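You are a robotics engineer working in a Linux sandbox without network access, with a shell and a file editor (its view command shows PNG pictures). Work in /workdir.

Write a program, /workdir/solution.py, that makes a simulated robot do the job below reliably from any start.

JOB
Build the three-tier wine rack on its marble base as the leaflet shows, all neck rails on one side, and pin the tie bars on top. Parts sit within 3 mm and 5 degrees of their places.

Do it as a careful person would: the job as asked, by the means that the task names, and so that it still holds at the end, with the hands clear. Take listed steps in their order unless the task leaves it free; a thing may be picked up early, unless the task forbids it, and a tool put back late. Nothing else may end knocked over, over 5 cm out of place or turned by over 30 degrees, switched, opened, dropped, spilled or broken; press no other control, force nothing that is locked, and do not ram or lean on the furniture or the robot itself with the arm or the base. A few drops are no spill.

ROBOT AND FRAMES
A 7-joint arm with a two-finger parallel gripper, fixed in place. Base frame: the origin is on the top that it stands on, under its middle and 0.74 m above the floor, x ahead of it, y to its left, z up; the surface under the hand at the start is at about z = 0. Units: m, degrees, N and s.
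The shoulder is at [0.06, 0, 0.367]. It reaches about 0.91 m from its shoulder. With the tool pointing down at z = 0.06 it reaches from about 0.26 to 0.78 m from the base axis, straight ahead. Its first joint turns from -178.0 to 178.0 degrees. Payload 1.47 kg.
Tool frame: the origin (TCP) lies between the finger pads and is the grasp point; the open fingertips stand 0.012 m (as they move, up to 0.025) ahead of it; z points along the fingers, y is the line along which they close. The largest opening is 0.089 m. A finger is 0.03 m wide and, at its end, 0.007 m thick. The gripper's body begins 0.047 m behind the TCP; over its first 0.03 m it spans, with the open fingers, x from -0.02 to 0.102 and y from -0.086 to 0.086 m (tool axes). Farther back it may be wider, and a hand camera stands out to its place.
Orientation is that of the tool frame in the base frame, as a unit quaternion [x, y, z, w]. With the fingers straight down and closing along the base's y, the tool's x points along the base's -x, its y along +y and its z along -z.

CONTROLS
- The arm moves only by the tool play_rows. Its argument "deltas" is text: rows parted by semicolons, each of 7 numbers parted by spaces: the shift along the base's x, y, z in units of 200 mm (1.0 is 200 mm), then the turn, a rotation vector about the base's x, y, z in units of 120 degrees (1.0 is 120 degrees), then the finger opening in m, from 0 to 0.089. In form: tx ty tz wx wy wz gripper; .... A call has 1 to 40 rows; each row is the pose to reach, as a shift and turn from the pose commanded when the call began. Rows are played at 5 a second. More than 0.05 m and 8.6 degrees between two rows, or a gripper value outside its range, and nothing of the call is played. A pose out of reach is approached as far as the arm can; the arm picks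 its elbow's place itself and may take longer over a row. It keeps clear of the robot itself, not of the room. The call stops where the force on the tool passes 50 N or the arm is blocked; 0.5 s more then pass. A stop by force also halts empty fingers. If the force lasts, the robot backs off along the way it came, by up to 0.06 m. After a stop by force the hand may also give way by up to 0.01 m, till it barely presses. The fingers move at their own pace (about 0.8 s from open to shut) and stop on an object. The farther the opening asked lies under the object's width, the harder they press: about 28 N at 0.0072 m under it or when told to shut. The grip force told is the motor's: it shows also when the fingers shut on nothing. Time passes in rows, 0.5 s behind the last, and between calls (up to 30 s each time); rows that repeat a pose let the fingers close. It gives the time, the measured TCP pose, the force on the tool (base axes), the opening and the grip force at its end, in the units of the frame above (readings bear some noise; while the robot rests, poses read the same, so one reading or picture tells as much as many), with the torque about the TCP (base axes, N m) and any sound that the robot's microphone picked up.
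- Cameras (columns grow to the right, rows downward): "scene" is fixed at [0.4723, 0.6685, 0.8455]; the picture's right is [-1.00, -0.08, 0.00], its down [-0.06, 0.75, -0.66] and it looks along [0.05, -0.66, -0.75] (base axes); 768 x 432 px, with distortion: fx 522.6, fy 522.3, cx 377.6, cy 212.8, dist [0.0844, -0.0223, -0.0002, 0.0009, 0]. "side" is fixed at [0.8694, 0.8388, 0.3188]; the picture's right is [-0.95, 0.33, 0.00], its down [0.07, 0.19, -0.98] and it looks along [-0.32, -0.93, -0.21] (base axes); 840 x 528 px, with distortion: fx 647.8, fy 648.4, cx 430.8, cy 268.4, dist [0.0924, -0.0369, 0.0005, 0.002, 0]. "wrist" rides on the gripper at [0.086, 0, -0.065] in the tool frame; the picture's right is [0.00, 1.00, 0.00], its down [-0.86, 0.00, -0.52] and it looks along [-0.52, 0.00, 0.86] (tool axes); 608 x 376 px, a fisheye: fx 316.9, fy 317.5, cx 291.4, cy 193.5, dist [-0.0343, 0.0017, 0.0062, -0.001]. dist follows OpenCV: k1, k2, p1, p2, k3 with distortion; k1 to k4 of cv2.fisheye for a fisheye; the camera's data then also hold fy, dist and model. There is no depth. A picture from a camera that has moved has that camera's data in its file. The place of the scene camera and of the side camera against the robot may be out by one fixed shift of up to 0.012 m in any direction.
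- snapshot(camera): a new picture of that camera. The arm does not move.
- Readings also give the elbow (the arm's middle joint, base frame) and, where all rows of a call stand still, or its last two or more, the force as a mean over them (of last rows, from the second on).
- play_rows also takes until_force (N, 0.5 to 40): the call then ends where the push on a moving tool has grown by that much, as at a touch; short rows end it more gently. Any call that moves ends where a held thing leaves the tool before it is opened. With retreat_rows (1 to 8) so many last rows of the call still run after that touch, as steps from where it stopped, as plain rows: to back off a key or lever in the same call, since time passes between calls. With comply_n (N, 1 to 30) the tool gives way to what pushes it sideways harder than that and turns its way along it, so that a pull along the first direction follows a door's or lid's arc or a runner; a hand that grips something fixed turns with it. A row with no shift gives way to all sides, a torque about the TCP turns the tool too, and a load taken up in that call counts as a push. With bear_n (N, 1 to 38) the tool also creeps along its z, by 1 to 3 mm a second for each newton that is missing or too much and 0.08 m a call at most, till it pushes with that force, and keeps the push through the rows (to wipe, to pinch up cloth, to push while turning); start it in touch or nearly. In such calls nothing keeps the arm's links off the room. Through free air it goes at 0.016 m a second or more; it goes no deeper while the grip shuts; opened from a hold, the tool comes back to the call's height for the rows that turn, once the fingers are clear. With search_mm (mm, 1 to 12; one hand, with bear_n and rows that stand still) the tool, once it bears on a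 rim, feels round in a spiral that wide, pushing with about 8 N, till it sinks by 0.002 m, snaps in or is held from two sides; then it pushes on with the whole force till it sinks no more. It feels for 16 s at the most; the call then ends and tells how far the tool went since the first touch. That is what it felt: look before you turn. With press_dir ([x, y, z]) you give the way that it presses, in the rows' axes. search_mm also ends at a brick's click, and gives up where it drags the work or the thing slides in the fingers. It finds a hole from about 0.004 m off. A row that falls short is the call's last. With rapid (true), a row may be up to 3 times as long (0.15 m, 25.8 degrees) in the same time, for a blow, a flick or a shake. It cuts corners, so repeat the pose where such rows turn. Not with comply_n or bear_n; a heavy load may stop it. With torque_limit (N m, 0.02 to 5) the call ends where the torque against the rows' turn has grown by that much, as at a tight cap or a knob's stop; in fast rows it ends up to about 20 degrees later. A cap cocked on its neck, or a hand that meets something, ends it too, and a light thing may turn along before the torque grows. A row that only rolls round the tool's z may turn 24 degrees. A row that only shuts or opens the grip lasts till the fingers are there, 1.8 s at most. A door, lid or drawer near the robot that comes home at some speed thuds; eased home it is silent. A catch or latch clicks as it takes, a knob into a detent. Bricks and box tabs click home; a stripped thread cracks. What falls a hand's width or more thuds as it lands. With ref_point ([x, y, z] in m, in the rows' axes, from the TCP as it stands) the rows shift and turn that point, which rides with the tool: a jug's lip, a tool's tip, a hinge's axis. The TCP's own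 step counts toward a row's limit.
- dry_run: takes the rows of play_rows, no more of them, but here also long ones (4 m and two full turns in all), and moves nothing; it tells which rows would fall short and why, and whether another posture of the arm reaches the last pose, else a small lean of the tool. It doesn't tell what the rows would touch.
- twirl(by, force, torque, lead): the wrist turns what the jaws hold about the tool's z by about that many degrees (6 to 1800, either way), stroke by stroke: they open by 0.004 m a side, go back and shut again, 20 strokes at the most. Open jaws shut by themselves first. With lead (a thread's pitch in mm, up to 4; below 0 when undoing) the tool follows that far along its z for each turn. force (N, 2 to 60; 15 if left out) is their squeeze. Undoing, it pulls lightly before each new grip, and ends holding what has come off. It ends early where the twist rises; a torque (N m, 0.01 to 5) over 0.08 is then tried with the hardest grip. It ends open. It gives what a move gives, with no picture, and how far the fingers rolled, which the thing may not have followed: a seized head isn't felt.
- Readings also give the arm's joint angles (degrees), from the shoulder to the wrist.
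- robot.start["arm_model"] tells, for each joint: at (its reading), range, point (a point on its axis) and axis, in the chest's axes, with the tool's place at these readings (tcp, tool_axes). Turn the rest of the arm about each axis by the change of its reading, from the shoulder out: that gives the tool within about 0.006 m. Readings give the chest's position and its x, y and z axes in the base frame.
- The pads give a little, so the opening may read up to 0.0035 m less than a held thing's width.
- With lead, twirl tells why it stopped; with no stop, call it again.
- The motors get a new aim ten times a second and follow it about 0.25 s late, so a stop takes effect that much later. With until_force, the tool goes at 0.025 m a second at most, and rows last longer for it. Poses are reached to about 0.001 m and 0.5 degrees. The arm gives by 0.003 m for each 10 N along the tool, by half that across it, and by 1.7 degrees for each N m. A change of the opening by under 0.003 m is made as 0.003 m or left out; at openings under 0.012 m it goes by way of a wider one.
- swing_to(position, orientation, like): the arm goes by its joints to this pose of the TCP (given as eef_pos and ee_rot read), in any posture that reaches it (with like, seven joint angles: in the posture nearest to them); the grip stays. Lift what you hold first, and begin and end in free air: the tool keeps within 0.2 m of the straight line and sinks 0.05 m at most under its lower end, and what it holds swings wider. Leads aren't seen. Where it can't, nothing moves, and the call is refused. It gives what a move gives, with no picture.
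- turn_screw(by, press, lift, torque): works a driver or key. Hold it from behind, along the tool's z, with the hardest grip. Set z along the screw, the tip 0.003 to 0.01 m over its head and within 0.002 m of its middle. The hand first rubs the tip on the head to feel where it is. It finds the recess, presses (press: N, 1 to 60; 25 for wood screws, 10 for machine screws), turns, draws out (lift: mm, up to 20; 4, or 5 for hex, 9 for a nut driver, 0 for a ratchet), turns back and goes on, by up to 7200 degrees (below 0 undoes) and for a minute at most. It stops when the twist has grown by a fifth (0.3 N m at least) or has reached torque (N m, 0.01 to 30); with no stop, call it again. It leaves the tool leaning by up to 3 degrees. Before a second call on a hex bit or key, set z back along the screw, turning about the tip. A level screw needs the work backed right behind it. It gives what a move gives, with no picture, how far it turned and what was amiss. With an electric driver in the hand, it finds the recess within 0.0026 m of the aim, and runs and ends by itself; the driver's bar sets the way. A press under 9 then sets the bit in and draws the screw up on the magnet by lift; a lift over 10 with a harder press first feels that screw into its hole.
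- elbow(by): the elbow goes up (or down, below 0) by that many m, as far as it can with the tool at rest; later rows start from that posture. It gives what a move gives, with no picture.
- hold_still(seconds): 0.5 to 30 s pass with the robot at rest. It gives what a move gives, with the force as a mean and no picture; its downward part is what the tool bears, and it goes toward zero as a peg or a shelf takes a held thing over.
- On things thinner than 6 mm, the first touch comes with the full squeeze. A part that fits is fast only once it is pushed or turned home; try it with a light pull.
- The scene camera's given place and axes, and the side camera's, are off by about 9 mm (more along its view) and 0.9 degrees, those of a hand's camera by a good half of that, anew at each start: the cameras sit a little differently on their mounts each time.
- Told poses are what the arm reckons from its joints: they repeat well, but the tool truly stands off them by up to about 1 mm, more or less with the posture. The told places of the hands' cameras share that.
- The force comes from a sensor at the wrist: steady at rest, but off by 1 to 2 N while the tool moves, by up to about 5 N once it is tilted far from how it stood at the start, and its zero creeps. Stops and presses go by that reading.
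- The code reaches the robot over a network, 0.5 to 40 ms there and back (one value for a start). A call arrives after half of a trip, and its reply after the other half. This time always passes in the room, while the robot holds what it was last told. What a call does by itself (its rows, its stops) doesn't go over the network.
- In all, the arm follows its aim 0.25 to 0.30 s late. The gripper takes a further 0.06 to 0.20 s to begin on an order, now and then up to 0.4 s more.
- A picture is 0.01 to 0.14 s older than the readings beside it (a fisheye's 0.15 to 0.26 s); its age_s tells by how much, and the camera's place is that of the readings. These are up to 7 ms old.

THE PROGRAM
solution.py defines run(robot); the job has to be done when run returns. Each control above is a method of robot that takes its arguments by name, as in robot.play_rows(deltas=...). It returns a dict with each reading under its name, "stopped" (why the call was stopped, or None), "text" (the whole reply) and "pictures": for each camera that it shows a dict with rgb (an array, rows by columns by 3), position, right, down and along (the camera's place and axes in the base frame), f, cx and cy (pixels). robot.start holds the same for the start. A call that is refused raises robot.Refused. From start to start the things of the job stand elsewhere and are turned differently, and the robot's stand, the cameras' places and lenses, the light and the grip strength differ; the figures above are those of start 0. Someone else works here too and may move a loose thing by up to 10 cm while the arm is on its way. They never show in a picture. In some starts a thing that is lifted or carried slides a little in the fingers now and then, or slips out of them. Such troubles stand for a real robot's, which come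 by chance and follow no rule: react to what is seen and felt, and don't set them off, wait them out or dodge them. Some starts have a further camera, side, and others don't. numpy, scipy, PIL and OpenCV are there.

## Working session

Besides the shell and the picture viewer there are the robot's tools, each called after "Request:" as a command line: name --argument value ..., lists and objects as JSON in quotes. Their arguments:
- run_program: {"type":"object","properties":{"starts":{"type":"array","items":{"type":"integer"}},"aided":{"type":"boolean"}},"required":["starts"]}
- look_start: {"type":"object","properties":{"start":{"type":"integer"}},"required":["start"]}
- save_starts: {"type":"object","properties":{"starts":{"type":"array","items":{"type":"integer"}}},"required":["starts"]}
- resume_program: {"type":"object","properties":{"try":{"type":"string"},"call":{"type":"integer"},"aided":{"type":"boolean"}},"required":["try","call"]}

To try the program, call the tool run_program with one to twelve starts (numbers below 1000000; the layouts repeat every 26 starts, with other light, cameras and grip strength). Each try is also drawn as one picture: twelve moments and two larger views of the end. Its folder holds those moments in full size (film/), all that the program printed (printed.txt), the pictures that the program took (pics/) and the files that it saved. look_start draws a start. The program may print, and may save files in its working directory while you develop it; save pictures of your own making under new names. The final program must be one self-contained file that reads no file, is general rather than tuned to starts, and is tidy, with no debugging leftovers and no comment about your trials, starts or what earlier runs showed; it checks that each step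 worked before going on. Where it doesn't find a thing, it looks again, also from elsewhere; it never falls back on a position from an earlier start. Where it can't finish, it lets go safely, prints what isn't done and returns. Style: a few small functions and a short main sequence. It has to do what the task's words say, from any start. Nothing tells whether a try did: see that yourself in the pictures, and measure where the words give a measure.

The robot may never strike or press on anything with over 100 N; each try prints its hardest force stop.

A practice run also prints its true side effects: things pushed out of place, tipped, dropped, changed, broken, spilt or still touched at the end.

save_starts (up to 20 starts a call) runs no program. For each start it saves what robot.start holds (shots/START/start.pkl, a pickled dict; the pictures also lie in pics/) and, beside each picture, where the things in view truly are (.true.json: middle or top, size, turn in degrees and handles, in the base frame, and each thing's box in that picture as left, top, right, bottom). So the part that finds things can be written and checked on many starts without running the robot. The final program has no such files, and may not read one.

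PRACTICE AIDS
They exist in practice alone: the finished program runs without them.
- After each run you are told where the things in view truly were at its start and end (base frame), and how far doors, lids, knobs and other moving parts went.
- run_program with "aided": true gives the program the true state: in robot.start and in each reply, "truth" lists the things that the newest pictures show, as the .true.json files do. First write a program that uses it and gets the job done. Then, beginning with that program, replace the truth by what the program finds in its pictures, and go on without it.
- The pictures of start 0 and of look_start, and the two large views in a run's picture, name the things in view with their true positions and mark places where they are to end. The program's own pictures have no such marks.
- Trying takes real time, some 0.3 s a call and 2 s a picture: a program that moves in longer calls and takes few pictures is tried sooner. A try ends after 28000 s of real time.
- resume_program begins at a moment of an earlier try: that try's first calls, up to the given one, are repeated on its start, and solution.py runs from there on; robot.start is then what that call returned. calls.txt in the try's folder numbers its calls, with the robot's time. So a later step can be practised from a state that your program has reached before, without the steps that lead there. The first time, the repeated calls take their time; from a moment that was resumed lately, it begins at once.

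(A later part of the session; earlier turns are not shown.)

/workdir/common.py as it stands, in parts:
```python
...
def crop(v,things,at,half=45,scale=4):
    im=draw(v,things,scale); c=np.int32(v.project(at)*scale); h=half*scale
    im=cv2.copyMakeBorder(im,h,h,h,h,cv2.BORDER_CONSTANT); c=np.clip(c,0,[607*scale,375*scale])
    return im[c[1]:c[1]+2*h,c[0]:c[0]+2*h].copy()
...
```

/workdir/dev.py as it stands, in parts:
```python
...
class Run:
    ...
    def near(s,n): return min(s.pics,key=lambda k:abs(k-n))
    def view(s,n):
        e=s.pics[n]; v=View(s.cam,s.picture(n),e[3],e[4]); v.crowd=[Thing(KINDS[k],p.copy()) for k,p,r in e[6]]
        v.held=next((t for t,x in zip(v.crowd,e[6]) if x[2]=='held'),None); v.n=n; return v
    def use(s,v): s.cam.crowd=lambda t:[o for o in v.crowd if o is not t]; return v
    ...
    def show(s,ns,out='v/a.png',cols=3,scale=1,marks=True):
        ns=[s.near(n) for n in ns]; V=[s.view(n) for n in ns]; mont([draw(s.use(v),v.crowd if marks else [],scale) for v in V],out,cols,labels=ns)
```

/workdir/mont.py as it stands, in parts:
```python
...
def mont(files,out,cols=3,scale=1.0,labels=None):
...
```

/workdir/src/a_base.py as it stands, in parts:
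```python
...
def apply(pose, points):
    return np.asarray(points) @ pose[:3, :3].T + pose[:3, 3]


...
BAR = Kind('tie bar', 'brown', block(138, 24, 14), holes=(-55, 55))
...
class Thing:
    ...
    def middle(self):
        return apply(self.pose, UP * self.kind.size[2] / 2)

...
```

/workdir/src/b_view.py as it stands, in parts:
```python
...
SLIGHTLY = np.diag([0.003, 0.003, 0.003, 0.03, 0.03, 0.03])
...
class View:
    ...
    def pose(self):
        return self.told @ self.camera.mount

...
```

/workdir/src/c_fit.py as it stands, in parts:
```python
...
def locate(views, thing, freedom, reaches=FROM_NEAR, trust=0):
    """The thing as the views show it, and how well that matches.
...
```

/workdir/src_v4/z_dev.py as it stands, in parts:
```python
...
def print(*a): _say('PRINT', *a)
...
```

```bash
cd /workdir && cat src/c_fit.py src/e_scene.py
```

```text
def edges(view, thing, reach):
    """For each outline point: its place, its normal and how many pixels out the pictured edge lies (nan if none)."""
    pixels, normals, points = outline(view, thing)
    if not len(pixels):
        return points, normals, np.zeros(0)
    steps, out = np.arange(-reach, reach + 0.1, 0.5), normals[:, None]
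    line = pixels[:, None] + steps[:, None] * out
    inner, outer = sample(view.rgb, line - 0.75 * out), sample(view.rgb, line + 0.75 * out)
    gamma, mixes = CONTRASTS[thing.kind.colour]
    fall = np.inner(inner ** gamma - outer ** gamma, mixes).max(-1)
    fall /= gamma * (inner.mean((1, 2))[:, None] + 1) ** (gamma - 1)
    before, here, after = fall[:, :-2], fall[:, 1:-1], fall[:, 2:]
    plausible = (0.15 + view.likeness(thing.kind.colour, line - 2 * out)) * (1 - 0.5 * (steps / reach) ** 2)
    merit = here * (here > before) * (here >= after) * plausible[:, 1:-1]
    best = np.arange(len(merit)), merit.argmax(1)
    offsets = steps[best[1] + 1] + 0.25 * (after - before)[best] / np.maximum((2 * here - before - after)[best], 1e-6)
    return points, normals, np.where(merit[best] > 4, offsets, np.nan)


def fit(views, groups, reaches=FROM_NEAR, freedom=ON_TABLE, mount_freedom=FIXED):
    """Moves each rigid group of things, and the camera's mount, until the outlines lie on the pictured edges."""
    moved = np.zeros(6 * len(groups) + 6)
    for reach in reaches:
        stiffness, pull = np.eye(len(moved)), -moved
        pivots = [np.mean([thing.middle for thing in group], 0) for group in groups]
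        for view, (k, group) in product(views, enumerate(groups)):
            points, normals, offsets = map(np.concatenate, zip(*(edges(view, thing, reach) for thing in group)))
            points, normals, offsets = (a[np.isfinite(offsets)] for a in (points, normals, offsets))
            flow = (view.project(points[:, None] + 1e-5 * np.eye(3)) - view.project(points)[:, None]) / 1e-5
            slope = np.sum(flow * normals[:, None], -1)
            axes, eye = view.pose[:3, :3], view.pose[:3, 3]
            rows = np.c_[np.c_[slope, np.cross(points - pivots[k], slope)] @ freedom,
                         -np.c_[slope @ axes, np.cross(points - eye, slope) @ axes] @ mount_freedom]
            weighted = 0.04 * rows.T / (1 + (offsets / (0.3 * reach)) ** 2)
            columns = np.r_[6 * k:6 * k + 6, -6:0]
            stiffness[np.ix_(columns, columns)] += weighted @ rows
            pull[columns] += weighted @ offsets
        step = np.linalg.solve(stiffness, pull)
        moved += step
        for group, pivot, own in zip(groups, pivots, step.reshape(-1, 6)):
            for thing in group:
                thing.pose = nudge(freedom @ own, pivot) @ thing.pose
        views[0].camera.mount = views[0].camera.mount @ nudge(mount_freedom @ step[-6:])


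def match(views, thing, trust=0):
    """Share of the thing's outline that lies on pictured edges; it tends to the trust where little is in sight."""
    offsets = np.concatenate([edges(view, thing, 3)[2] for view in views])
    return (np.sum(np.abs(offsets) < 1.2) + 10 * trust) / (len(offsets) + 10)


def measure(views, group, freedom):
    """The motion that would take a rigid group of things to where the views show it."""
    believed = [thing.pose for thing in group]
    fit(views, [group], freedom=freedom)
    motion = group[0].pose @ inv(believed[0])
    for thing, pose in zip(group, believed):
        thing.pose = pose
    return motion


def locate(views, thing, freedom, reaches=FROM_NEAR, trust=0):
    """The thing as the views show it, and how well that matches.

    Long edges look alike all along, so a level thing that matches poorly is also tried shifted lengthwise.
    """
    believed, axis, options = thing.pose, thing.long_axis, []
    for offset in (0, 5, -5, 10, -10, 15, -15, 20, -20):
        thing.pose = shift(offset * MM * axis) @ believed
        fit(views, [[thing]], reaches, freedom)
        options.append((match(views, thing) - 0.07 * bool(offset), replace(thing), match(views, thing, trust)))
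        if options[0][0] > 0.85 or abs(axis[2]) > 0.5:
            break
    thing.pose = believed
    return max(options, key=lambda option: option[0])[1:]


def is_in_place(views, thing, trust=1):
    seen, score = locate(views, thing, SLIGHTLY / 2, trust=trust)
    return score > 0.42 and length(seen.middle - thing.middle) < 0.004


def is_gone(view, thing):
    """Whether the view shows bare table where the thing ought to be."""
    half = UP * thing.kind.size / 2
    pixels = view.project(apply(thing.pose, half + (thing.figure - half) * (1 - 0.012 / thing.kind.size)))
    seen = view.in_sight(pixels)
    return np.sum(view.likeness('table', pixels)[seen] > 0.5) > 0.22 * seen.sum() + 0.04 * seen.size


def overhead(views, colour, centre, half, z, cell):
    """A level grid and its likeness to the material, with most weight on the views that see a cell squarely."""
    axis = np.arange(-half, half, cell)
    grid = np.stack(np.meshgrid(centre[0] + axis, centre[1] + axis, z), -1)[:, :, 0]
    total, weights = 0, 0.003
    for view in views:
        pixels, eye = view.project(grid), view.pose[:3, 3]
        weight = sample(view.sight_down_to(z - 0.004), pixels) * ((eye[2] - z) / length(grid - eye)) ** 6
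        total, weights = total + weight * view.likeness(colour, pixels), weights + weight
    return grid, total / weights


def sightings(views, kind, posture, centre, half, count, cell=0.003):
    """The likeliest places of a kind of thing, found by sweeping its plan over the table."""
    shape = apply(posture, Thing(kind, posture).figure)
    grid, evidence = overhead(views, kind.colour, centre, half, shape[..., 2].max() - 0.008 * kind.is_round, cell)
    radius = length(shape[..., :2]).max()
    middle = int(radius / cell) + 4
    best, best_yaw = np.zeros((2, *evidence.shape))
    for yaw in np.arange(0, 180 if posture[2, 2] > 0.8 else 360, np.degrees(2 * cell / radius)):
        plan = paint(np.zeros((2 * middle + 1,) * 2, np.uint8), apply(turn(2, yaw), shape)[..., :2] / cell + middle)
        ring = grow(plan, 2) - plan
        score = cv2.filter2D(evidence, -1, plan / plan.sum() - ring / ring.sum())
        best_yaw[score > best] = yaw
        best = np.maximum(best, score)
    peaks = np.argwhere((best == cv2.dilate(best, np.ones((9, 9)))) & (best > 0.2))
    peaks = sorted(map(tuple, peaks), key=lambda peak: -best[peak])[:count]
    return [Thing(kind, shift(grid[peak] * FLAT) @ turn(2, best_yaw[peak]) @ posture) for peak in peaks]


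# ---------------------------------------------------------------- what is where

NEEDED = {HOLDER: 1, NECK: 3, BELLY: 3, BAR: 2, POST: 8, PIN: 4}
GOOD_MATCH = {BASE: 0.55, HOLDER: 0.6, NECK: 0.72, BELLY: 0.72, BAR: 0.6, POST: 0.5, PIN: 0.45}
MOUNT_FREEDOM = np.diag([0.01, 0.01, 0.01, 0.02, 0.02, 0.02])
ANYHOW = np.diag([0.02, 0.02, 0.01, 0.3, 0.3, 0.1])
WHOLE_TABLE = np.array([0.3, 0, 0]), 0.9
OFF_CENTRE, AWKWARD = 0.025, 1.8
STANDING = np.eye(4)


def leaflet_order():
    """The parts in the order of building, each with its pose on the base."""
    corners, parts = list(product((-102, 102), (55, -55))), []
    for z in (20, 122, 224):
        parts += [(NECK, 0, 55, z), (BELLY, 0, -55, z)] + [(POST, x, y, z + 25) for x, y in corners if z < 224]
    parts += [(BAR, x, 0, 264) for x in (-102, 102)] + [(PIN, x, y, 248.5) for x, y in corners]
    return [(kind, shift(MM * np.array(place)) @ turn(2, 90 * (kind is BAR))) for kind, *place in parts]


def resting(kind, turned):
    """The pose of a part turned like this, resting on the table with its middle over the origin."""
    thing = Thing(kind, turned)
    return shift(-thing.middle * FLAT - thing.points[:, 2].min() * UP) @ turned


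def fallen_postures(kind):
    """The ways in which a part may lie, the steadiest first."""
    turns = {POST: [turn(1, 90)], PIN: [turn(1, 78), DOWN], BAR: [turn(0, 90)]}
    return [resting(kind, turned) for turned in turns.get(kind, [turn(0, roll) for roll in (90, 180, 45, 135)])]


def propped_up(thing):
    """Copies of a lying thing: as it is, and with either end raised."""
    across, size = np.cross(thing.long_axis, UP), thing.kind.size.max()
    return [Thing(thing.kind, nudge(np.r_[abs(rise) / 2 * UP, rise / size * across], thing.middle) @ thing.pose)
            for rise in (0, 0.03, -0.03)]


class Scene:
    """The base, the parts of the finished rack, those of them that are built, and the things that stand loose."""

    def __init__(self, views):
        found = sightings(views, BASE, STANDING, *WHOLE_TABLE, 1, 0.006)
        if not found:
            raise Setback('the marble base is not in sight')
        self.base, self.built, self.loose = found[0], [], []
        self.rack = [Thing(kind, slot) for kind, slot in leaflet_order()]
        views[0].camera.crowd = lambda thing: [PLATE, *self.others(thing)]
        self.calibrate(views, FROM_AFAR)
        self.room = Room(views, self.base)

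    def calibrate(self, views, reaches):
        """Fits the camera's mount together with all known things."""
        fit(views, [[thing] for thing in self.others()], reaches, mount_freedom=MOUNT_FREEDOM)
        self.set_base(self.base.pose)
        for view in views:
            view.mask()

    def set_base(self, pose):
        self.base.pose = pose
        for part, (_, slot) in zip(self.rack, leaflet_order()):
            part.pose = pose @ slot

    def others(self, thing=None):
        return [other for other in (self.base, *self.built, *self.loose) if other is not thing]

    def spare(self, kind):
        return [thing for thing in self.loose if thing.kind is kind]

    def missing(self, kind):
        return NEEDED[kind] > sum(thing.kind is kind for thing in self.others())

    def near(self, thing, distance):
        """The loose parts that come this near to a thing."""
        tree = cKDTree(thing.points)
        return [other for other in self.loose if other.kind is not HOLDER and tree.query(other.points)[0].min() < distance]

    def add_built(self, new):
        self.built = [part for part in self.rack if part is new or part in self.built]

    def to_build(self):
        return [part for part in self.rack if part not in self.built]

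    def free_sockets(self):
        places = [holder.pose @ shift(socket) for holder in self.spare(HOLDER) for socket in SOCKETS]
        return [place for place in places if all(apart(place, thing.pose)[0] > 0.02 for thing in self.loose)]

    def is_vacant(self, thing):
        """Whether no known thing takes up the same space."""
        core = (thing.points + 3 * thing.middle) / 4
        return not any((np.abs(apply(inv(other.pose), core) - UP * other.kind.size / 2) < other.kind.size / 2)
                       .all(1).mean() > 0.5 for other in self.others())

    def take_stock(self, views, centre, half):
        """Forgets what these views contradict and searches them for whatever is not accounted for."""
        if any(is_gone(view, self.base) for view in views):
            self.follow_base(views)
        for thing in self.loose[:]:
            fit(views, [[thing]], (3, 2), ON_TABLE / 10)
            if match(views, thing, trust=1) < 0.8 * GOOD_MATCH[thing.kind]:
                self.loose.remove(thing)
        self.check_rack(views)
        for fallen, kind in product((False, True), NEEDED):
            if self.missing(kind) and not (fallen and kind is HOLDER):
                self.adopt(views, self.guesses(views, kind, fallen, centre, half), fallen)

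    def follow_base(self, views):
        """Finds the base where it has been moved to, with all that stands on it."""
        for found in sightings(views, BASE, STANDING, self.base.middle, 0.3, 1, 0.004):
            self.set_base(min((found.pose @ spin for spin in spins(BASE)), key=lambda pose: apart(pose, self.base.pose)[1]))
            fit(views, [[self.base, *self.built]], FROM_AFAR)
            self.set_base(self.base.pose)

    def check_rack(self, views):
        """Brings the list of built parts into line with what the views show."""
        for part in self.built[::-1]:
            is_on_top = part.middle[2] > self.built[-1].middle[2] - 0.01
            if is_on_top and not is_in_place(views, part, trust=3):
                self.built.remove(part)
                self.adopt(views, [locate(views, part, SLIGHTLY, FROM_AFAR)[0]], fallen=False)
        for part in self.to_build()[:4]:
            if self.missing(part.kind) and is_in_place(views, part, trust=-1):
                self.add_built(part)

    def guesses(self, views, kind, fallen, centre, half):
        """Where things of this kind may stand or lie: in sockets, on the table, the holder, the base or the top tier."""
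        guesses = [Thing(kind, place) for place in self.free_sockets() if kind.is_round and not fallen]
        top_rail = [part for part in self.built if part.kind is NECK][-1:]
        floors = [(slab, slab.points[:, 2].max()) for slab in (self.base, *self.spare(HOLDER))]
        floors += [(self.base, part.points[:, 2].max()) for part in top_rail]
        for posture in fallen_postures(kind) * fallen + [STANDING] * (kind is not POST):
            found = [thing for thing in sightings(views, kind, posture, centre, half, 40)
                     if self.room.is_over_table(thing.middle) and not any(s.is_under(thing.middle) for s, _ in floors)]
            guesses += islice(filter(self.is_vacant, found), 8)
            for slab, z in floors * (kind is not HOLDER):
                found = sightings(views, kind, shift(z * UP) @ posture, slab.middle, 0.28, 40)
                guesses += [thing for thing in found if slab.is_under(thing.middle) and self.is_vacant(thing)][:4]
        return guesses

    def adopt(self, views, guesses, fallen):
        """Fits the guesses to the views and keeps the convincing ones, best first; fallen ones may also be propped up."""
        rated = []
        for thing in guesses:
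            fit(views, [[thing]])
            rated.append((match(views, thing), thing))
            for propped in propped_up(thing) * fallen:
                fit(views, [[propped]], (12, 8, 5, 3, 2, 2), ANYHOW)
                rated.append((match(views, propped) - 0.08 - (propped.points[:, 2].min() < -0.004), propped))
        for score, thing in sorted(rated, key=lambda pair: -pair[0]):
            twin = {NECK: BELLY, BELLY: NECK}.get(thing.kind)
            if score > (0.5 if fallen else GOOD_MATCH[thing.kind]) and self.missing(thing.kind) and self.is_vacant(thing):
                if not twin or score > match(views, Thing(twin, thing.pose)) - 0.08 * fallen:
                    self.loose.append(locate(views, thing, ON_TABLE)[0])

    def cost_later(self, thing, bound=AWKWARD, off_centre=OFF_CENTRE):
        """How awkward, up to a bound, the thing would be to build in as the last of its kind."""
        last = max(k for k, part in enumerate(self.rack) if part.kind is thing.kind)
        left = [other for other in self.loose if other.kind in (HOLDER, *(part.kind for part in self.rack[last + 1:]))]
        others = [self.base, *self.rack[:last], *left]
        plan = plan_move(self.room, thing, [self.rack[last].pose], others, off_centre, bound)
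        return plan.cost if plan else bound

    def parking_places(self, kind, posture):
        """Places with room all round to set a part down in this posture, the best first."""
        room, shape, rated = self.room, Thing(kind, posture).points[::5], []
        obstacles = Obstacles(room, self.others() + self.rack)
        for bearing, radius, yaw in product(range(-126, 109, 6), np.arange(0.33, 0.64, 0.05), range(0, 360, 45)):
            place = from_polar(bearing, radius, 0, yaw) @ DOWN
            points = apply(place, shape) * FLAT
            gap = min(room.read(room.clutter, points).min(), room.read(room.edge, points).min() / 3)
            if gap > 0.015:
                gap = min(gap, obstacles.distances(points).min(), obstacles.distances(points + 0.15 * UP).min() / 3, 0.05)
                rated += [(apart(place, self.base.pose)[0] + abs(radius - 0.5) - 30 * gap, place)] * int(gap > 0.015)
        return [place @ posture for _, place in sorted(rated, key=lambda pair: pair[0])[:120:3]]

    def standing_places(self, kind):
        sockets = self.free_sockets() * kind.is_round
        return sockets if kind is POST else sockets[::2] + self.parking_places(kind, STANDING)

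    def can_lift(self, thing):
        around, everything = Obstacles(self.room, self.others(thing)), Obstacles(self.room, self.others())
        return any(best_pick(thing, grip, around, everything) for _, _, grip in grips(thing.kind))

    def plan_parking(self, thing):
        """A plan that brings a thing nearer to standing upright in the open, or None.

        What cannot be righted at once goes by way of other places: a rail on its side has to stand on its end first.
        """
        kind, others = thing.kind, self.others(thing)

        def plan(start, ends):
            return plan_move(self.room, Thing(kind, start), ends, others)

        if not self.can_lift(thing):
            return None
        handy = (place for place in self.standing_places(kind) if self.cost_later(Thing(kind, place)) < AWKWARD)
        goals = list(islice(handy, 8))
        for posture in [resting(kind, turn(1, 90))] * (not kind.is_round) + fallen_postures(kind)[:2]:
            if (found := plan(thing.pose, goals)) or thing.upright:
                return found
            goals += list(islice((place for place in self.parking_places(kind, posture) if plan(place, goals)), 6))
        return plan(thing.pose, goals)

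    def is_barred_by_rack(self, thing):
        without = copy(self)
        without.built = []
        return bool(self.built and (without.plan_parking(thing) or plan_drag(self.room, thing, without.others(thing))))
```

```bash
cd /workdir && cat dev.py common.py ev.py calls.py sub.py build.py; ls runs/022_start286 runs/022_start286/film | head -40
```

```text
import glob
exec(''.join(open(f).read() for f in sorted(glob.glob('/workdir/src/[a-y]_*.py'))+['/workdir/common.py']))
STAND=[PLATE,PEDESTAL]; Room.failed_poses=()
KINDS={k.name:k for k in (BASE,HOLDER,NECK,BELLY,BAR,POST,PIN)}
class Run:
    def __init__(s,name):
        s.dir=sorted(glob.glob(f'/workdir/runs/*start{name}/log.pkl'))[-1][:-8] if isinstance(name,int) else '/workdir/runs/'+name
        s.d=pickle.load(open(s.dir+'/log.pkl','rb')); s.pics={e[1]:e for e in s.d['log'] if e[0]=='pic'}; s.calls={e[1]:e for e in s.d['log'] if e[0]=='call'}
        s.cam=Camera(s.picture(min(s.pics))); s.cam.mount=s.pics[max(s.pics)][5]
        s.first=next((n for n in s.pics if len(s.pics[n][6])>1),None)
    def picture(s,n):
        p=dict(s.pics[n][2]); p['rgb']=cv2.imdecode(np.frombuffer(p['jpg'],np.uint8),1)[...,::-1]; return p
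    def near(s,n): return min(s.pics,key=lambda k:abs(k-n))
    def view(s,n):
        e=s.pics[n]; v=View(s.cam,s.picture(n),e[3],e[4]); v.crowd=[Thing(KINDS[k],p.copy()) for k,p,r in e[6]]
        v.held=next((t for t,x in zip(v.crowd,e[6]) if x[2]=='held'),None); v.n=n; return v
    def use(s,v): s.cam.crowd=lambda t:[o for o in v.crowd if o is not t]; return v
    def views(s,a,b): return [s.view(n) for n in s.pics if a<=n<=b]
    def scene(s,n=None):
        st=s.d['end'] if n is None else s.pics[s.near(n)][6]; sc=Scene.__new__(Scene); T=[(Thing(KINDS[k],p.copy()),r) for k,p,r in st]
        sc.base=T[0][0]; sc.rack=[Thing(k,p) for k,p in leaflet_order()]; sc.set_base(sc.base.pose)
        sc.built=[min(sc.rack,key=lambda p:length(p.middle-t.middle)) for t,r in T[1:] if r=='built']; sc.loose=[t for t,r in T[1:] if r!='built']
        sc.room=Room.__new__(Room); vars(sc.room).update({k:Thing(dict(leaflet=LEAFLET,wall=WALL,sill=SILL)[k],v) if v.shape==(4,4) else np.float32(v) for k,v in s.d['room'].items()}); s.cam.crowd=lambda t:[PLATE,*sc.others(t)]
        if not hasattr(sc.room,'sill') and isinstance(getattr(sc.room,'wall',0),Thing): sc.room.wall.pose=sc.room.wall.pose@shift([-0.5,0,0])@turn(1,6)@shift([0.51,0,0]); sc.room.sill=Thing(SILL,shift(0.347*UP)@sc.room.wall.pose)
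        return sc
    def show(s,ns,out='v/a.png',cols=3,scale=1,marks=True):
        ns=[s.near(n) for n in ns]; V=[s.view(n) for n in ns]; mont([draw(s.use(v),v.crowd if marks else [],scale) for v in V],out,cols,labels=ns)
import pickle,sys,time,glob
from mont import mont
KN={k.name:k for k in (BASE,NECK,BELLY,BAR)}; KN['rack post']=POST
def truth(L):
    T=[]
    for t,r in L:
        for x in r.get('truth',[]):
            th=Thing(KN[x['name']],shift([*x['centre'][:2],x['foot_top_z'][0]])@turn(2,x['yaw']))
            if not any(o.kind is th.kind and apart(o.pose,th.pose)[0]<0.01 for o in T): T.append(th)
    return T
def draw(v,things,scale=1.5,reach=3):
    im=cv2.resize(np.uint8(np.clip(v.rgb[...,::-1],0,255)),None,fx=scale,fy=scale,interpolation=cv2.INTER_CUBIC)
    for th in things:
        e,n,P=outline(v,th); o=edges(v,th,reach)[2]
        for a,b in zip(e,o):
            x,y=np.int32((a+.5)*scale); im[y:y+1+(scale>2),x:x+1+(scale>2)]=(0,255,0) if abs(b)<1 else (0,0,255)
    return im
M=np.diag([0.01]*3+[0.02]*3)
def load(run,tags=None):
    L=pickle.load(open(f'runs/{run}/log.pkl','rb')); V=[]; cam=None
    for t,r in L:
        if 'eef_pos' in r: tool=shift(r['eef_pos'],Rotation.from_quat(r['ee_rot']).as_matrix()); g=r['opening']
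        elif 'wrist' in r['pictures'] and (tags is None or t in tags):
            cam=cam or Camera(r['pictures']['wrist'])
            try: V.append(View(cam,r['pictures']['wrist'],tool,g))
            except UnboundLocalError: pass
    return L,cam,V
def mstr(m): return '%s %s'%(np.round(m[:3,3]*1000,2),np.round(np.degrees(Rotation.from_matrix(m[:3,:3]).as_rotvec()),2))
def crop(v,things,at,half=45,scale=4):
    im=draw(v,things,scale); c=np.int32(v.project(at)*scale); h=half*scale
    im=cv2.copyMakeBorder(im,h,h,h,h,cv2.BORDER_CONSTANT); c=np.clip(c,0,[607*scale,375*scale])
    return im[c[1]:c[1]+2*h,c[0]:c[0]+2*h].copy()
def plan_view(scene,extra=(),res=0.003):
    R=scene.room; Y,X=np.meshgrid(np.arange(0.9,-0.9,-res),np.arange(1.15,-0.35,-res)); P=np.dstack([X,Y])
    im=np.zeros(X.shape+(3,),np.uint8); im[R.read(R.edge,P)>0]=(120,90,60); im[apply(inv(R.wall.pose),np.dstack([P,0*X]))[...,0]>-0.5]=(150,150,150)
    px=lambda p:np.stack([(0.9-p[...,1])/res,(1.15-p[...,0])/res],-1)
    col={LEAFLET:(255,255,255),BASE:(230,230,230),HOLDER:(130,200,220),NECK:(0,220,0),BELLY:(0,140,255),BAR:(40,40,200),POST:(0,0,0),PIN:(0,255,255)}
    cv2.rectangle(im,np.int32(px(np.array([0.137,0.217]))),np.int32(px(np.array([-0.25,-0.132]))),(60,60,60),-1)
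    for t in [R.leaflet]+scene.others()+list(extra): im[paint(np.zeros(X.shape,np.uint8),px(apply(t.pose,t.kind.rings)))>0]=col[t.kind] if t not in extra else (255,0,255)
    return im
def why(sc,pose,opening,things=None):
    b=arm_balls(pose,opening); out=[(round(float((b[:,2]+0.001-b[:,3]).min()),4),'table',int((b[:,2]-b[:,3]).argmin()))]
    for t in [*STAND,sc.room.wall,sc.room.sill,sc.room.leaflet,*(things or sc.others())]:
        l=np.abs((b[:,:3]-t.middle)@t.pose[:3,:3]); h=t.kind.size/2
        d=np.hypot(np.maximum(length(l[:,:2])-h[0],0),np.maximum(l[:,2]-h[2],0)) if t.kind.is_round else length(np.maximum(l-h,0)); d=d-b[:,3]
        out.append((round(float(d.min()),4),t.kind.name,int(d.argmin())))
    return sorted(out)[:2]
def diag(sc,t):
    from collections import Counter
    others=sc.others(t); around,ev=Obstacles(sc.room,others),Obstacles(sc.room,others+[t]); C=Counter(); best=(-1,)
    for cost,d,g in grips(t.kind):
        ok=False
        for like in (s@g for s in spins(t.kind)):
            pose=t.pose@like
            if strain(pose)==np.inf: C['strain']+=1; continue
            op=width(t.kind,g)+0.01; c=ev.clearance(pose,op); best=max(best,(round(c,4),np.round(polar(pose),2).tolist()))
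            if c<0.0018: C['clear '+why(sc,pose,op)[0][1]]+=1; continue
            ok=True
        if ok: C['pick' if best_pick(t,g,around,ev) else 'way']+=1
    print(t.kind.name,np.round(t.middle,3),dict(C),best)
import sys,glob,re
for a in sys.argv[1:]:
    s,*rg=a.split(':'); lo,hi=map(int,rg) if rg else (0,9999)
    f=sorted(glob.glob(f'runs/*start{s}/trace.txt'))[-1]; out=[]; L=open(f).read().split('\n')
    for i,l in enumerate(L):
        if not re.search(r'PRINT|TESTDROP|stock|PARK|DRAG|LIMBER|SLIDE|FREE|RACK',l) or not l[:4].strip().isdigit(): continue
        n=int(l[:4]); t=l[12:].strip()
        if not lo<=n<=hi or (n<45 and 'stock' in t and 'missing [] fallen []' in t): continue
        if t.startswith('PARK') and ' pick' not in L[i+1]: continue
        t=re.sub(r'\.\d+','',t).replace("'",'')
        for x,y in [('PRINT Setback: the','!'),('PRINT ',''),(' out of the fingers',''),(' rail',''),('tie ',''),('missing [] ',''),('fallen []',''),(' views;',''),('is not where it was','gone'),('could not be gripped','nogrip'),('TESTDROP','DROP'),('fallen ','')]: t=t.replace(x,y)
        t=re.sub(r' \d+s$','',t); t=re.sub(r', \[-?\d+, .*\]\)',')',t) if 'DRAG' in t else t
        out.append('%d %s'%(n,t[:150]))
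    print('==',s); print(' | '.join(out))
from dev import *
r=Run(int(sys.argv[1]) if sys.argv[1].isdigit() else sys.argv[1]); a,b=map(int,sys.argv[2:4])
for n in range(a,b+1):
    if n in r.calls:
        _,_,name,kw,d=r.calls[n]; P=shift(d['eef_pos'],Rotation.from_quat(d['ee_rot']).as_matrix()); q=polar(P)
        print(n,name[:5],kw.get('deltas','').count(';')+1,kw.get('until_force',''),'az %d r %.3f z %.3f tw %d tilt %d %d'%(*q[:4],*np.degrees(q[4:])),'J',np.round(d['joint angles']).astype(int).tolist(),'g',d['opening'],(d['stopped'] or '')[:40],[str(d[k])[:int(sys.argv[4]) if len(sys.argv)>4 else 100] for k in d if k.startswith('out of')] or '')
A,B,C,D,E_,F,G='src/a_base.py','src/b_view.py','src/c_fit.py','src/d_plan.py','src/e_scene.py','src/f_arm.py','src/g_job.py'
def sub(f,a,b):
    s=open(f).read(); assert s.count(a)==1,(f,s.count(a),a); open(f,'w').write(s.replace(a,b))
import sys,glob
fs=sorted(glob.glob('src/[a-y]_*.py'))+(['src/z_dev.py'] if 'final' not in sys.argv else [])
s=''.join(open(f).read() for f in fs)
if 'final' not in sys.argv and len(sys.argv)>1: s=s.replace('_STRESS = {}','_STRESS = '+sys.argv[1])
open('solution.py','w').write(s); compile(s,'solution.py','exec'); print(len(s.splitlines()),'lines')
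runs/022_start286:
calls.txt
film
film.png
log.pkl
pics
printed.txt
solution.py
trace.txt

runs/022_start286/film:
00_0s.png
01_55s.png
02_155s.png
03_252s.png
04_433s.png
05_737s.png
06_1219s.png
07_1507s.png
08_1877s.png
09_2318s.png
10_3024s.png
11_3684s.png
```

```bash
cd /workdir && python3 ev.py 286:0:760; awk '$1>=680 && $1<=730' runs/022_start286/trace.txt | cut -c1-230; python3 calls.py 286 700 720
```

```text
== 286
162 DROP belly b (32 -75 180) | 164 ! belly slipped. | 171 stock 3 [(belly, (550 -57 11)), (pin, (494 -165 8))] | 171 PARK belly (550 -57 11) | 180 ! belly slipped. | 189 stock 3 [(pin, (494 -165 8)), (belly, (552 -56 11))] | 189 PARK belly (552 -56 11) | 208 PARK belly (491 -388 11) | 226 PARK belly (448 282 118) | 239 ! belly slipped. | 247 stock 2 [(pin, (494 -165 8))] | 247 PARK pin (494 -165 8) | 264 PARK pin (448 282 8) | 272 DROP pin b (218 217 87) | 274 ! pin slipped. | 283 RACK 7 -> [0, 1, 2, 3, 4, 5] | 283 stock 3 [(neck, (153 294 11)), (pin, (575 275 8))] | 283 PARK neck (153 294 11) | 286 ! neck gone. | 297 stock 3 missing [neck] [(pin, (575 275 8))] | 320 RACK 6 -> [0, 1, 2, 3, 5] | 320 stock 11 missing [post] [(pin, (575 275 8))] | 320 PARK neck (462 -21 40) | 328 DROP neck b (96 47 119) | 330 ! neck slipped. | 337 stock 3 [(pin, (575 275 8)), (neck, (536 58 31)), (post, (547 194 11))] | 337 PARK neck (536 58 31) | 353 PARK post (547 194 11) | 369 PARK pin (575 275 8) | 378 ! neck gone. | 378 FREE HAND | 385 SLIDE (-9 0 2) 2 deg | 406 SLIDE (5 -0 -1) 1 deg | 434 stock 3 [(neck, (450 281 118)), (post, (562 -290 11)), (pin, (635 267 8))] | 434 PARK pin (635 267 8) | 449 PARK pin (676 131 8) | 509 ! belly slipped. | 517 stock 2 [(neck, (450 281 118)), (post, (562 -290 11))] | 614 SLIDE (-0 0 4) 1 deg | 717 ! pin is not seen in its place.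 | 724 RACK 18 -> [1] | 724 stock 3 missing [neck, belly, bar, post] [(pin, (596 -275 8)), (pin, (585 -267 22))] | 743 RACK 1 -> [0, 1] | 743 stock 11 missing [neck, belly, post] [(pin, (595 -275 8)), (pin, (585 -267 22)), (neck, (257 210 25)), (post, (375 230 11)), (post, (469 149 21)), (po | 743 PARK neck (257 210 25) | 752 SLIDE (-2 0 2) 0 deg | 757 PARK post (469 149 21)
 682 1692.0    fit pin  (0.1 0.1 -0.0) [0. 0. 0.] m 0.70>0.70
 686 1701.9  place
 688 1706.6    fit pin HELD (-0.4 -0.0 -0.5) [ 0.1 -0.2  0. ] m 0.15>0.49
 688 1706.6    fit marble base  (0.0 -0.4 -0.0) [-0.   0.  -0.4] m 0.80>0.80
 690 1712.7    play_rows 15    (349.9 -27.9 304.8) F [0.3, -0.3, 2.9] T [0.1, 0.06, -0.01] g 0.0205 
 690 1712.7    let go; on base (-102.1 54.7 269.8) gave (0.5 0.1 -1.3)
 694 1716.5    fit pin  (0.3 0.3 0.3) [ 0. -0.  0.] m 0.45>0.68
 694 1716.5 INSTALL 17 pin cpu 495
 694 1716.5  pick pin (381.4 -254.0 29.0) up 1.00 cost 0.53 pitch 0 tip (-0.0 -0.0 32.0) open 0.036 aside [] az -38 r 0.41 z 0.06 tw 5
 697 1731.2    fit pin  (0.9 -0.3 -0.0) [ 0. -0.  0.] m 0.61>0.85
 701 1740.9  place
 703 1744.3    fit pin HELD (-0.1 0.6 -0.0) [-0.5 -0.  -0. ] m 0.48>0.67
 703 1744.3    fit marble base  (0.1 -0.5 0.0) [-0.  -0.  -0.2] m 0.60>0.57
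 705 1747.8    play_rows 15 stopped in row 8: the force on   (424.2 -109.9 337.3) F [0.8, -0.3, 1.2] T [0.04, 0.04, 0.0] g 0.0205 
 707 1748.9    fit pin HELD (-0.3 0.7 -0.2) [-0.3  0.   0. ] m 0.38>0.55
 707 1748.9    fit marble base  (0.4 -0.3 -0.0) [-0.  -0.  -0.2] m 0.51>0.48
 709 1752.4    play_rows 15 stopped in row 8: the force on   (424.2 -110.4 337.0) F [0.8, -0.5, 0.3] T [0.07, 0.05, -0.02] g 0.0205 
 711 1753.6    fit pin HELD (-0.6 0.3 -0.8) [-0.2  0.1 -0. ] m 0.12>0.46
 711 1753.6    fit marble base  (0.4 0.1 -0.0) [-0.  -0.  -0.1] m 0.51>0.53
 713 1759.7    play_rows 15    (424.5 -110.4 302.9) F [0.4, -0.4, -0.3] T [0.09, 0.04, -0.01] g 0.0205 
 713 1759.7    let go; on base (-101.0 -56.3 267.9) gave (-0.3 0.6 0.6)
 715 1762.2    play_rows    thud (424.6 -110.4 302.8) F [0.4, -0.4, 0.2] T [0.08, 0.05, -0.01] g 0.0331 
 717 1763.6    fit pin  (0.0 0.0 0.0) [0. 0. 0.] m 0.00>0.00
 717 1763.6 PRINT Setback: the pin is not seen in its place.
 721 1774.5    play_rows    thud, thud (470.9 -124.4 420.2) F [0.1, -0.1, 0.3] T [0.06, 0.0, -0.01] g 0.0889 
 724 1778.9  RACK 18 -> [1]
 724 1778.9  stock 3 views; missing ['neck rail', 'belly rail', 'tie bar', 'post'] fallen [('pin', '(596.0 -275.1 8.8)'), ('pin', '(585.9 -267.6 22.5)')] 44s
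700 play_ 3  az -38 r 0.411 z 0.064 tw 5 tilt 0 0 J [-28, 23, -8, 140, 11, 18, -14] g 0.0201  
701 play_ 9  az -38 r 0.411 z 0.164 tw 5 tilt 0 0 J [-25, 6, -14, 140, 3, 34, -7] g 0.0201  
702 play_ 13  az -16 r 0.380 z 0.350 tw -1 tilt 0 0 J [-14, -18, -2, 131, -1, 67, 2] g 0.0201  
704 play_ 3  az -16 r 0.379 z 0.339 tw -1 tilt 0 0 J [-14, -18, -2, 133, -1, 65, 2] g 0.0201  
705 play_ 21 15 az -16 r 0.380 z 0.337 tw -1 tilt 0 0 J [-14, -18, -2, 134, -1, 64, 2] g 0.0205 stopped in row 8: the force on the tool  
706 play_ 3  az -16 r 0.378 z 0.351 tw -1 tilt 0 0 J [-14, -18, -2, 131, -1, 67, 2] g 0.0205  
708 play_ 3  az -16 r 0.379 z 0.339 tw -1 tilt 0 0 J [-14, -18, -2, 133, -1, 64, 2] g 0.0205  
709 play_ 21 15 az -16 r 0.381 z 0.337 tw -1 tilt 0 0 J [-14, -18, -2, 133, -1, 64, 2] g 0.0205 stopped in row 8: the force on the tool  
710 play_ 3  az -16 r 0.378 z 0.351 tw -1 tilt 0 0 J [-14, -18, -2, 132, -1, 67, 2] g 0.0205  
712 play_ 3  az -16 r 0.381 z 0.339 tw -1 tilt 0 0 J [-14, -17, -2, 133, -1, 65, 2] g 0.0205  
713 play_ 21 15 az -16 r 0.381 z 0.303 tw -1 tilt 0 0 J [-14, -15, -3, 137, -1, 59, 2] g 0.0205  
714 play_ 3  az -16 r 0.381 z 0.303 tw -1 tilt 0 0 J [-14, -15, -3, 137, -1, 58, 2] g 0.0205  
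715 play_ 3  az -16 r 0.381 z 0.303 tw -1 tilt 0 0 J [-14, -15, -3, 137, -1, 58, 2] g 0.0331  
716 play_ 4  az -16 r 0.381 z 0.324 tw -1 tilt 0 0 J [-14, -17, -3, 135, -1, 62, 2] g 0.0331  
718 play_ 20  az -24 r 0.365 z 0.420 tw -102 tilt -10 2 J [-32, -20, 11, 122, -6, 81, 107] g 0.0331  
719 play_ 3  az -24 r 0.365 z 0.420 tw -102 tilt -10 2 J [-32, -20, 11, 122, -6, 81, 107] g 0.0889  
```

```bash
cd /workdir && python3 -c "
from dev import *
r=Run(286); r.show([694,703,707,711,717,720],cols=2,scale=1.4)
print(r.calls[705][4]['stopped']); print(r.calls[709][4]['stopped'])
"; grep -n '' runs/022_start286/calls.txt | sed -n '700,720p' | cut -c1-300
```

```text
stopped in row 8: the force on the tool changed by as much as was asked; the commanded pose now lies on the row's line, as far along as the tool got
stopped in row 8: the force on the tool changed by as much as was asked; the commanded pose now lies on the row's line, as far along as the tool got
700:700 1738.6 s play_rows
701:701 1740.9 s play_rows
702:702 1744.3 s play_rows
703:703 1744.3 s snapshot
704:704 1745.7 s play_rows
705:705 1747.8 s play_rows
706:706 1748.9 s play_rows
707:707 1749.0 s snapshot
708:708 1750.3 s play_rows
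709:709 1752.4 s play_rows
710:710 1753.6 s play_rows
711:711 1753.6 s snapshot
712:712 1754.9 s play_rows
713:713 1759.7 s play_rows
714:714 1760.8 s play_rows
715:715 1762.2 s play_rows
716:716 1763.6 s play_rows
717:717 1763.6 s snapshot
718:718 1768.3 s play_rows
719:719 1770.0 s play_rows
720:720 1770.0 s snapshot
```

View /workdir/v/a.png

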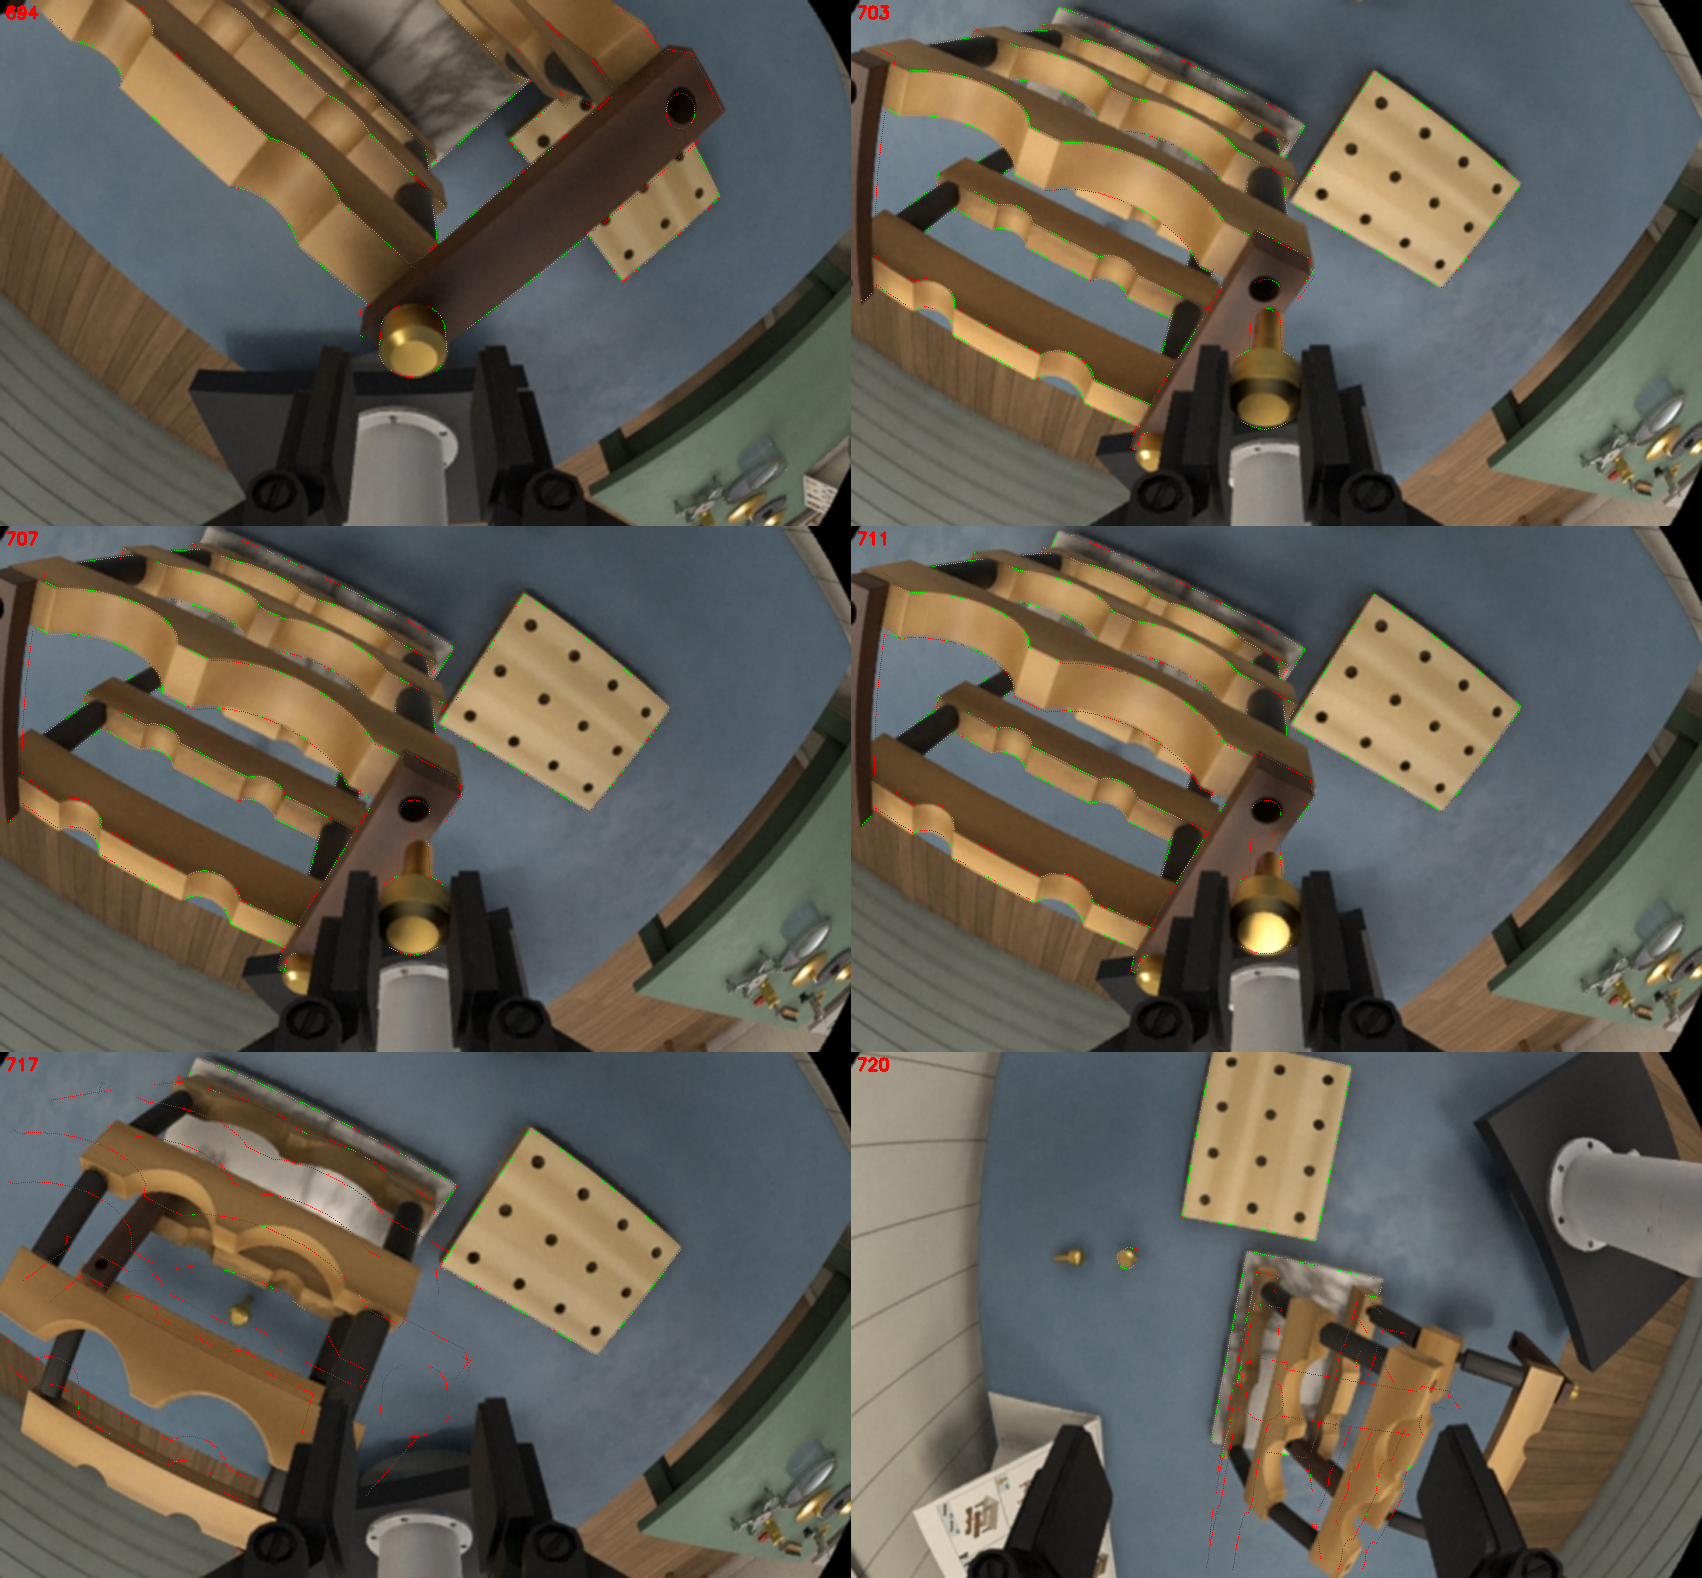

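```bash
cd /workdir && cat > t30.py <<'E'
from dev import *
r=Run(int(sys.argv[1])); ims=[]; ns=[r.near(int(n)) for n in sys.argv[2:]]
for n in ns:
    v=r.use(r.view(n)); at=v.held.pose[:3,3] if v.held else apply(v.tool,[0,0,0.05])
    ims.append(crop(v,v.crowd,at,70,4))
    for t in v.crowd:
        if t.kind is BAR and t.middle[2]>0.2 and t is not v.held:
            s,sc=locate([v],t,SLIGHTLY); B=inv(v.crowd[0].pose)
            print(n,'bar',np.round(apply(B@s.pose,BAR.holes)*1000,1).tolist(),round(sc,2))
mont(ims,'v/a.png',3,labels=ns)
E
python3 t30.py 286 688 694 703 707 711; awk '$1>=640 && $1<=682' runs/022_start286/trace.txt | cut -c1-200
```

```text
688 bar [[-100.6, -56.1, 278.5], [-102.3, 53.9, 278.9]] 0.83
688 bar [[102.0, -55.0, 278.0], [102.0, 55.0, 278.0]] 0.07
694 bar [[-100.7, -56.3, 278.3], [-102.0, 53.7, 278.6]] 0.78
694 bar [[102.0, -55.0, 278.0], [102.0, 55.0, 278.0]] 0.0
703 bar [[-101.2, -55.3, 277.4], [-102.4, 54.7, 277.7]] 0.59
703 bar [[103.9, -51.3, 279.0], [103.7, 58.7, 279.0]] 0.86
707 bar [[-101.4, -55.9, 277.4], [-102.4, 54.1, 277.8]] 0.59
707 bar [[103.7, -54.8, 279.8], [103.5, 55.2, 279.7]] 0.76
711 bar [[-102.1, -55.8, 277.4], [-102.4, 54.2, 277.7]] 0.58
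711 bar [[103.1, -53.9, 279.8], [103.0, 56.1, 279.8]] 0.75
 644 1603.7    fit tie bar  (-0.6 0.8 0.0) [ 0.  -0.   0.1] m 0.41>0.97
 648 1613.4  place
 650 1617.1    fit tie bar HELD (0.5 -0.1 -1.0) [ 0.  0. -0.] m 0.72>0.88
 650 1617.1    fit marble base  (-0.1 -0.3 -0.0) [ 0.  -0.  -0.2] m 0.92>0.87
 652 1623.2    play_rows 15    (386.6 -69.0 294.1) F [0.9, 0.1, 3.5] T [-0.06, -0.04, 0.0] g 0.0239 
 652 1623.2    let go; on base (-101.9 -0.3 271.1) gave (0.7 -0.3 -2.1)
 656 1627.1    fit tie bar  (0.7 -0.1 -0.9) [ 0.1  0.1 -0.9] m 0.34>0.78
 656 1627.1    fit tie bar  (2.4 -0.0 0.3) [ 0.   0.5 -0.9] m 0.24>0.64
 656 1627.1    fit tie bar  (-0.2 -0.2 -0.9) [ 0.   0.  -0.9] m 0.20>0.49
 656 1627.1    fit tie bar  (-0.1 0.0 -0.7) [ 0.   0.2 -0.8] m 0.27>0.51
 656 1627.1    fit tie bar  (0.0 -0.3 -0.8) [ 0.  -0.  -0.8] m 0.23>0.49
 656 1627.1    fit tie bar  (0.1 0.1 -0.8) [ 0.   0.1 -0.8] m 0.25>0.48
 656 1627.1    fit tie bar  (-0.4 -0.4 -0.8) [ 0.  -0.  -0.8] m 0.21>0.46
 656 1627.1    fit tie bar  (0.1 0.1 -0.6) [-0.   0.2 -0.8] m 0.26>0.51
 656 1627.1    fit tie bar  (0.1 -0.5 -0.9) [ 0.  -0.1 -0.8] m 0.21>0.46
 656 1627.1 INSTALL 15 tie bar cpu 480
 656 1627.1  pick tie bar (235.3 -116.2 7.0) up 1.00 cost 1.74 pitch 0 tip (0.0 -0.0 5.0) open 0.039 aside ['(6.9 -39.4 35.0)'] az -33 r 0.21 z 0.03 tw 89
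 662 1638.0    fit tie bar  (0.2 0.3 0.0) [-0.  -0.   0.1] m 0.89>0.83
 662 1638.0    fit tie bar  (-4.8 0.3 -0.0) [-0.  -0.   0.1] m 0.63>0.82
 662 1638.0    fit tie bar  (5.1 0.3 0.0) [-0.  -0.   0.1] m 0.61>0.83
 662 1638.0    fit tie bar  (0.5 0.2 0.0) [-0.  -0.   0.2] m 0.65>0.61
 662 1638.0    fit tie bar  (-0.2 0.2 -0.0) [-0.  -0.   0.2] m 0.58>0.57
 662 1638.0    fit tie bar  (-0.4 0.3 -0.0) [-0.  -0.   0.3] m 0.66>0.61
 662 1638.0    fit tie bar  (-1.0 0.2 -0.0) [-0.  -0.   0.2] m 0.55>0.52
 662 1638.0    fit tie bar  (-0.6 0.3 -0.0) [-0.  -0.   0.2] m 0.67>0.62
 662 1638.0    fit tie bar  (0.6 0.2 0.0) [-0.  -0.   0.2] m 0.58>0.55
 666 1651.5  place
 671 1660.4    fit tie bar HELD (-1.4 0.2 -1.5) [-0.1 -0.2 -0.1] m 0.51>0.90
 671 1660.4    fit marble base  (0.3 0.2 -0.0) [-0.  -0.  -0.2] m 0.31>0.55
 673 1667.4    play_rows 15    (538.7 67.4 293.8) F [1.2, 0.2, 2.9] T [0.08, 0.03, -0.01] g 0.0239 
 673 1667.4    let go; on base (102.4 0.9 270.8) gave (-0.6 -1.0 -1.8)
 677 1671.2    fit tie bar  (-0.7 -1.4 -1.3) [ 0.  -0.1 -0.1] m 0.02>0.55
 677 1671.2    fit tie bar  (2.0 -1.3 -1.0) [-0.   0.  -0.1] m 0.07>0.79
 677 1671.2    fit tie bar  (0.3 -1.4 -0.8) [ 0.   0.1 -0.1] m 0.06>0.55
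 677 1671.2    fit tie bar  (0.3 -1.3 -0.8) [-0.   0.1 -0.2] m 0.02>0.49
 677 1671.2    fit tie bar  (-0.3 -1.4 -1.2) [-0.  -0.1 -0.1] m 0.01>0.50
 677 1671.2    fit tie bar  (0.6 -1.3 -0.7) [ 0.   0.1 -0.2] m 0.03>0.50
 677 1671.2    fit tie bar  (0.5 -1.4 -0.9) [ 0.   0.  -0.1] m 0.04>0.50
 677 1671.2    fit tie bar  (0.2 -1.3 -0.8) [-0.   0.1 -0.2] m 0.01>0.47
 677 1671.2    fit tie bar  (-0.7 -1.4 -1.1) [-0.   0.  -0.1] m 0.01>0.47
 677 1671.2 INSTALL 16 pin cpu 482
 677 1671.2  pick pin (468.5 -267.4 22.0) up 1.00 cost 0.47 pitch 0 tip (-0.0 -0.0 32.0) open 0.036 aside [] az -33 r 0.49 z 0.06 tw 6
 682 1692.0    fit pin  (0.1 0.1 -0.0) [0. 0. 0.] m 0.70>0.70
```

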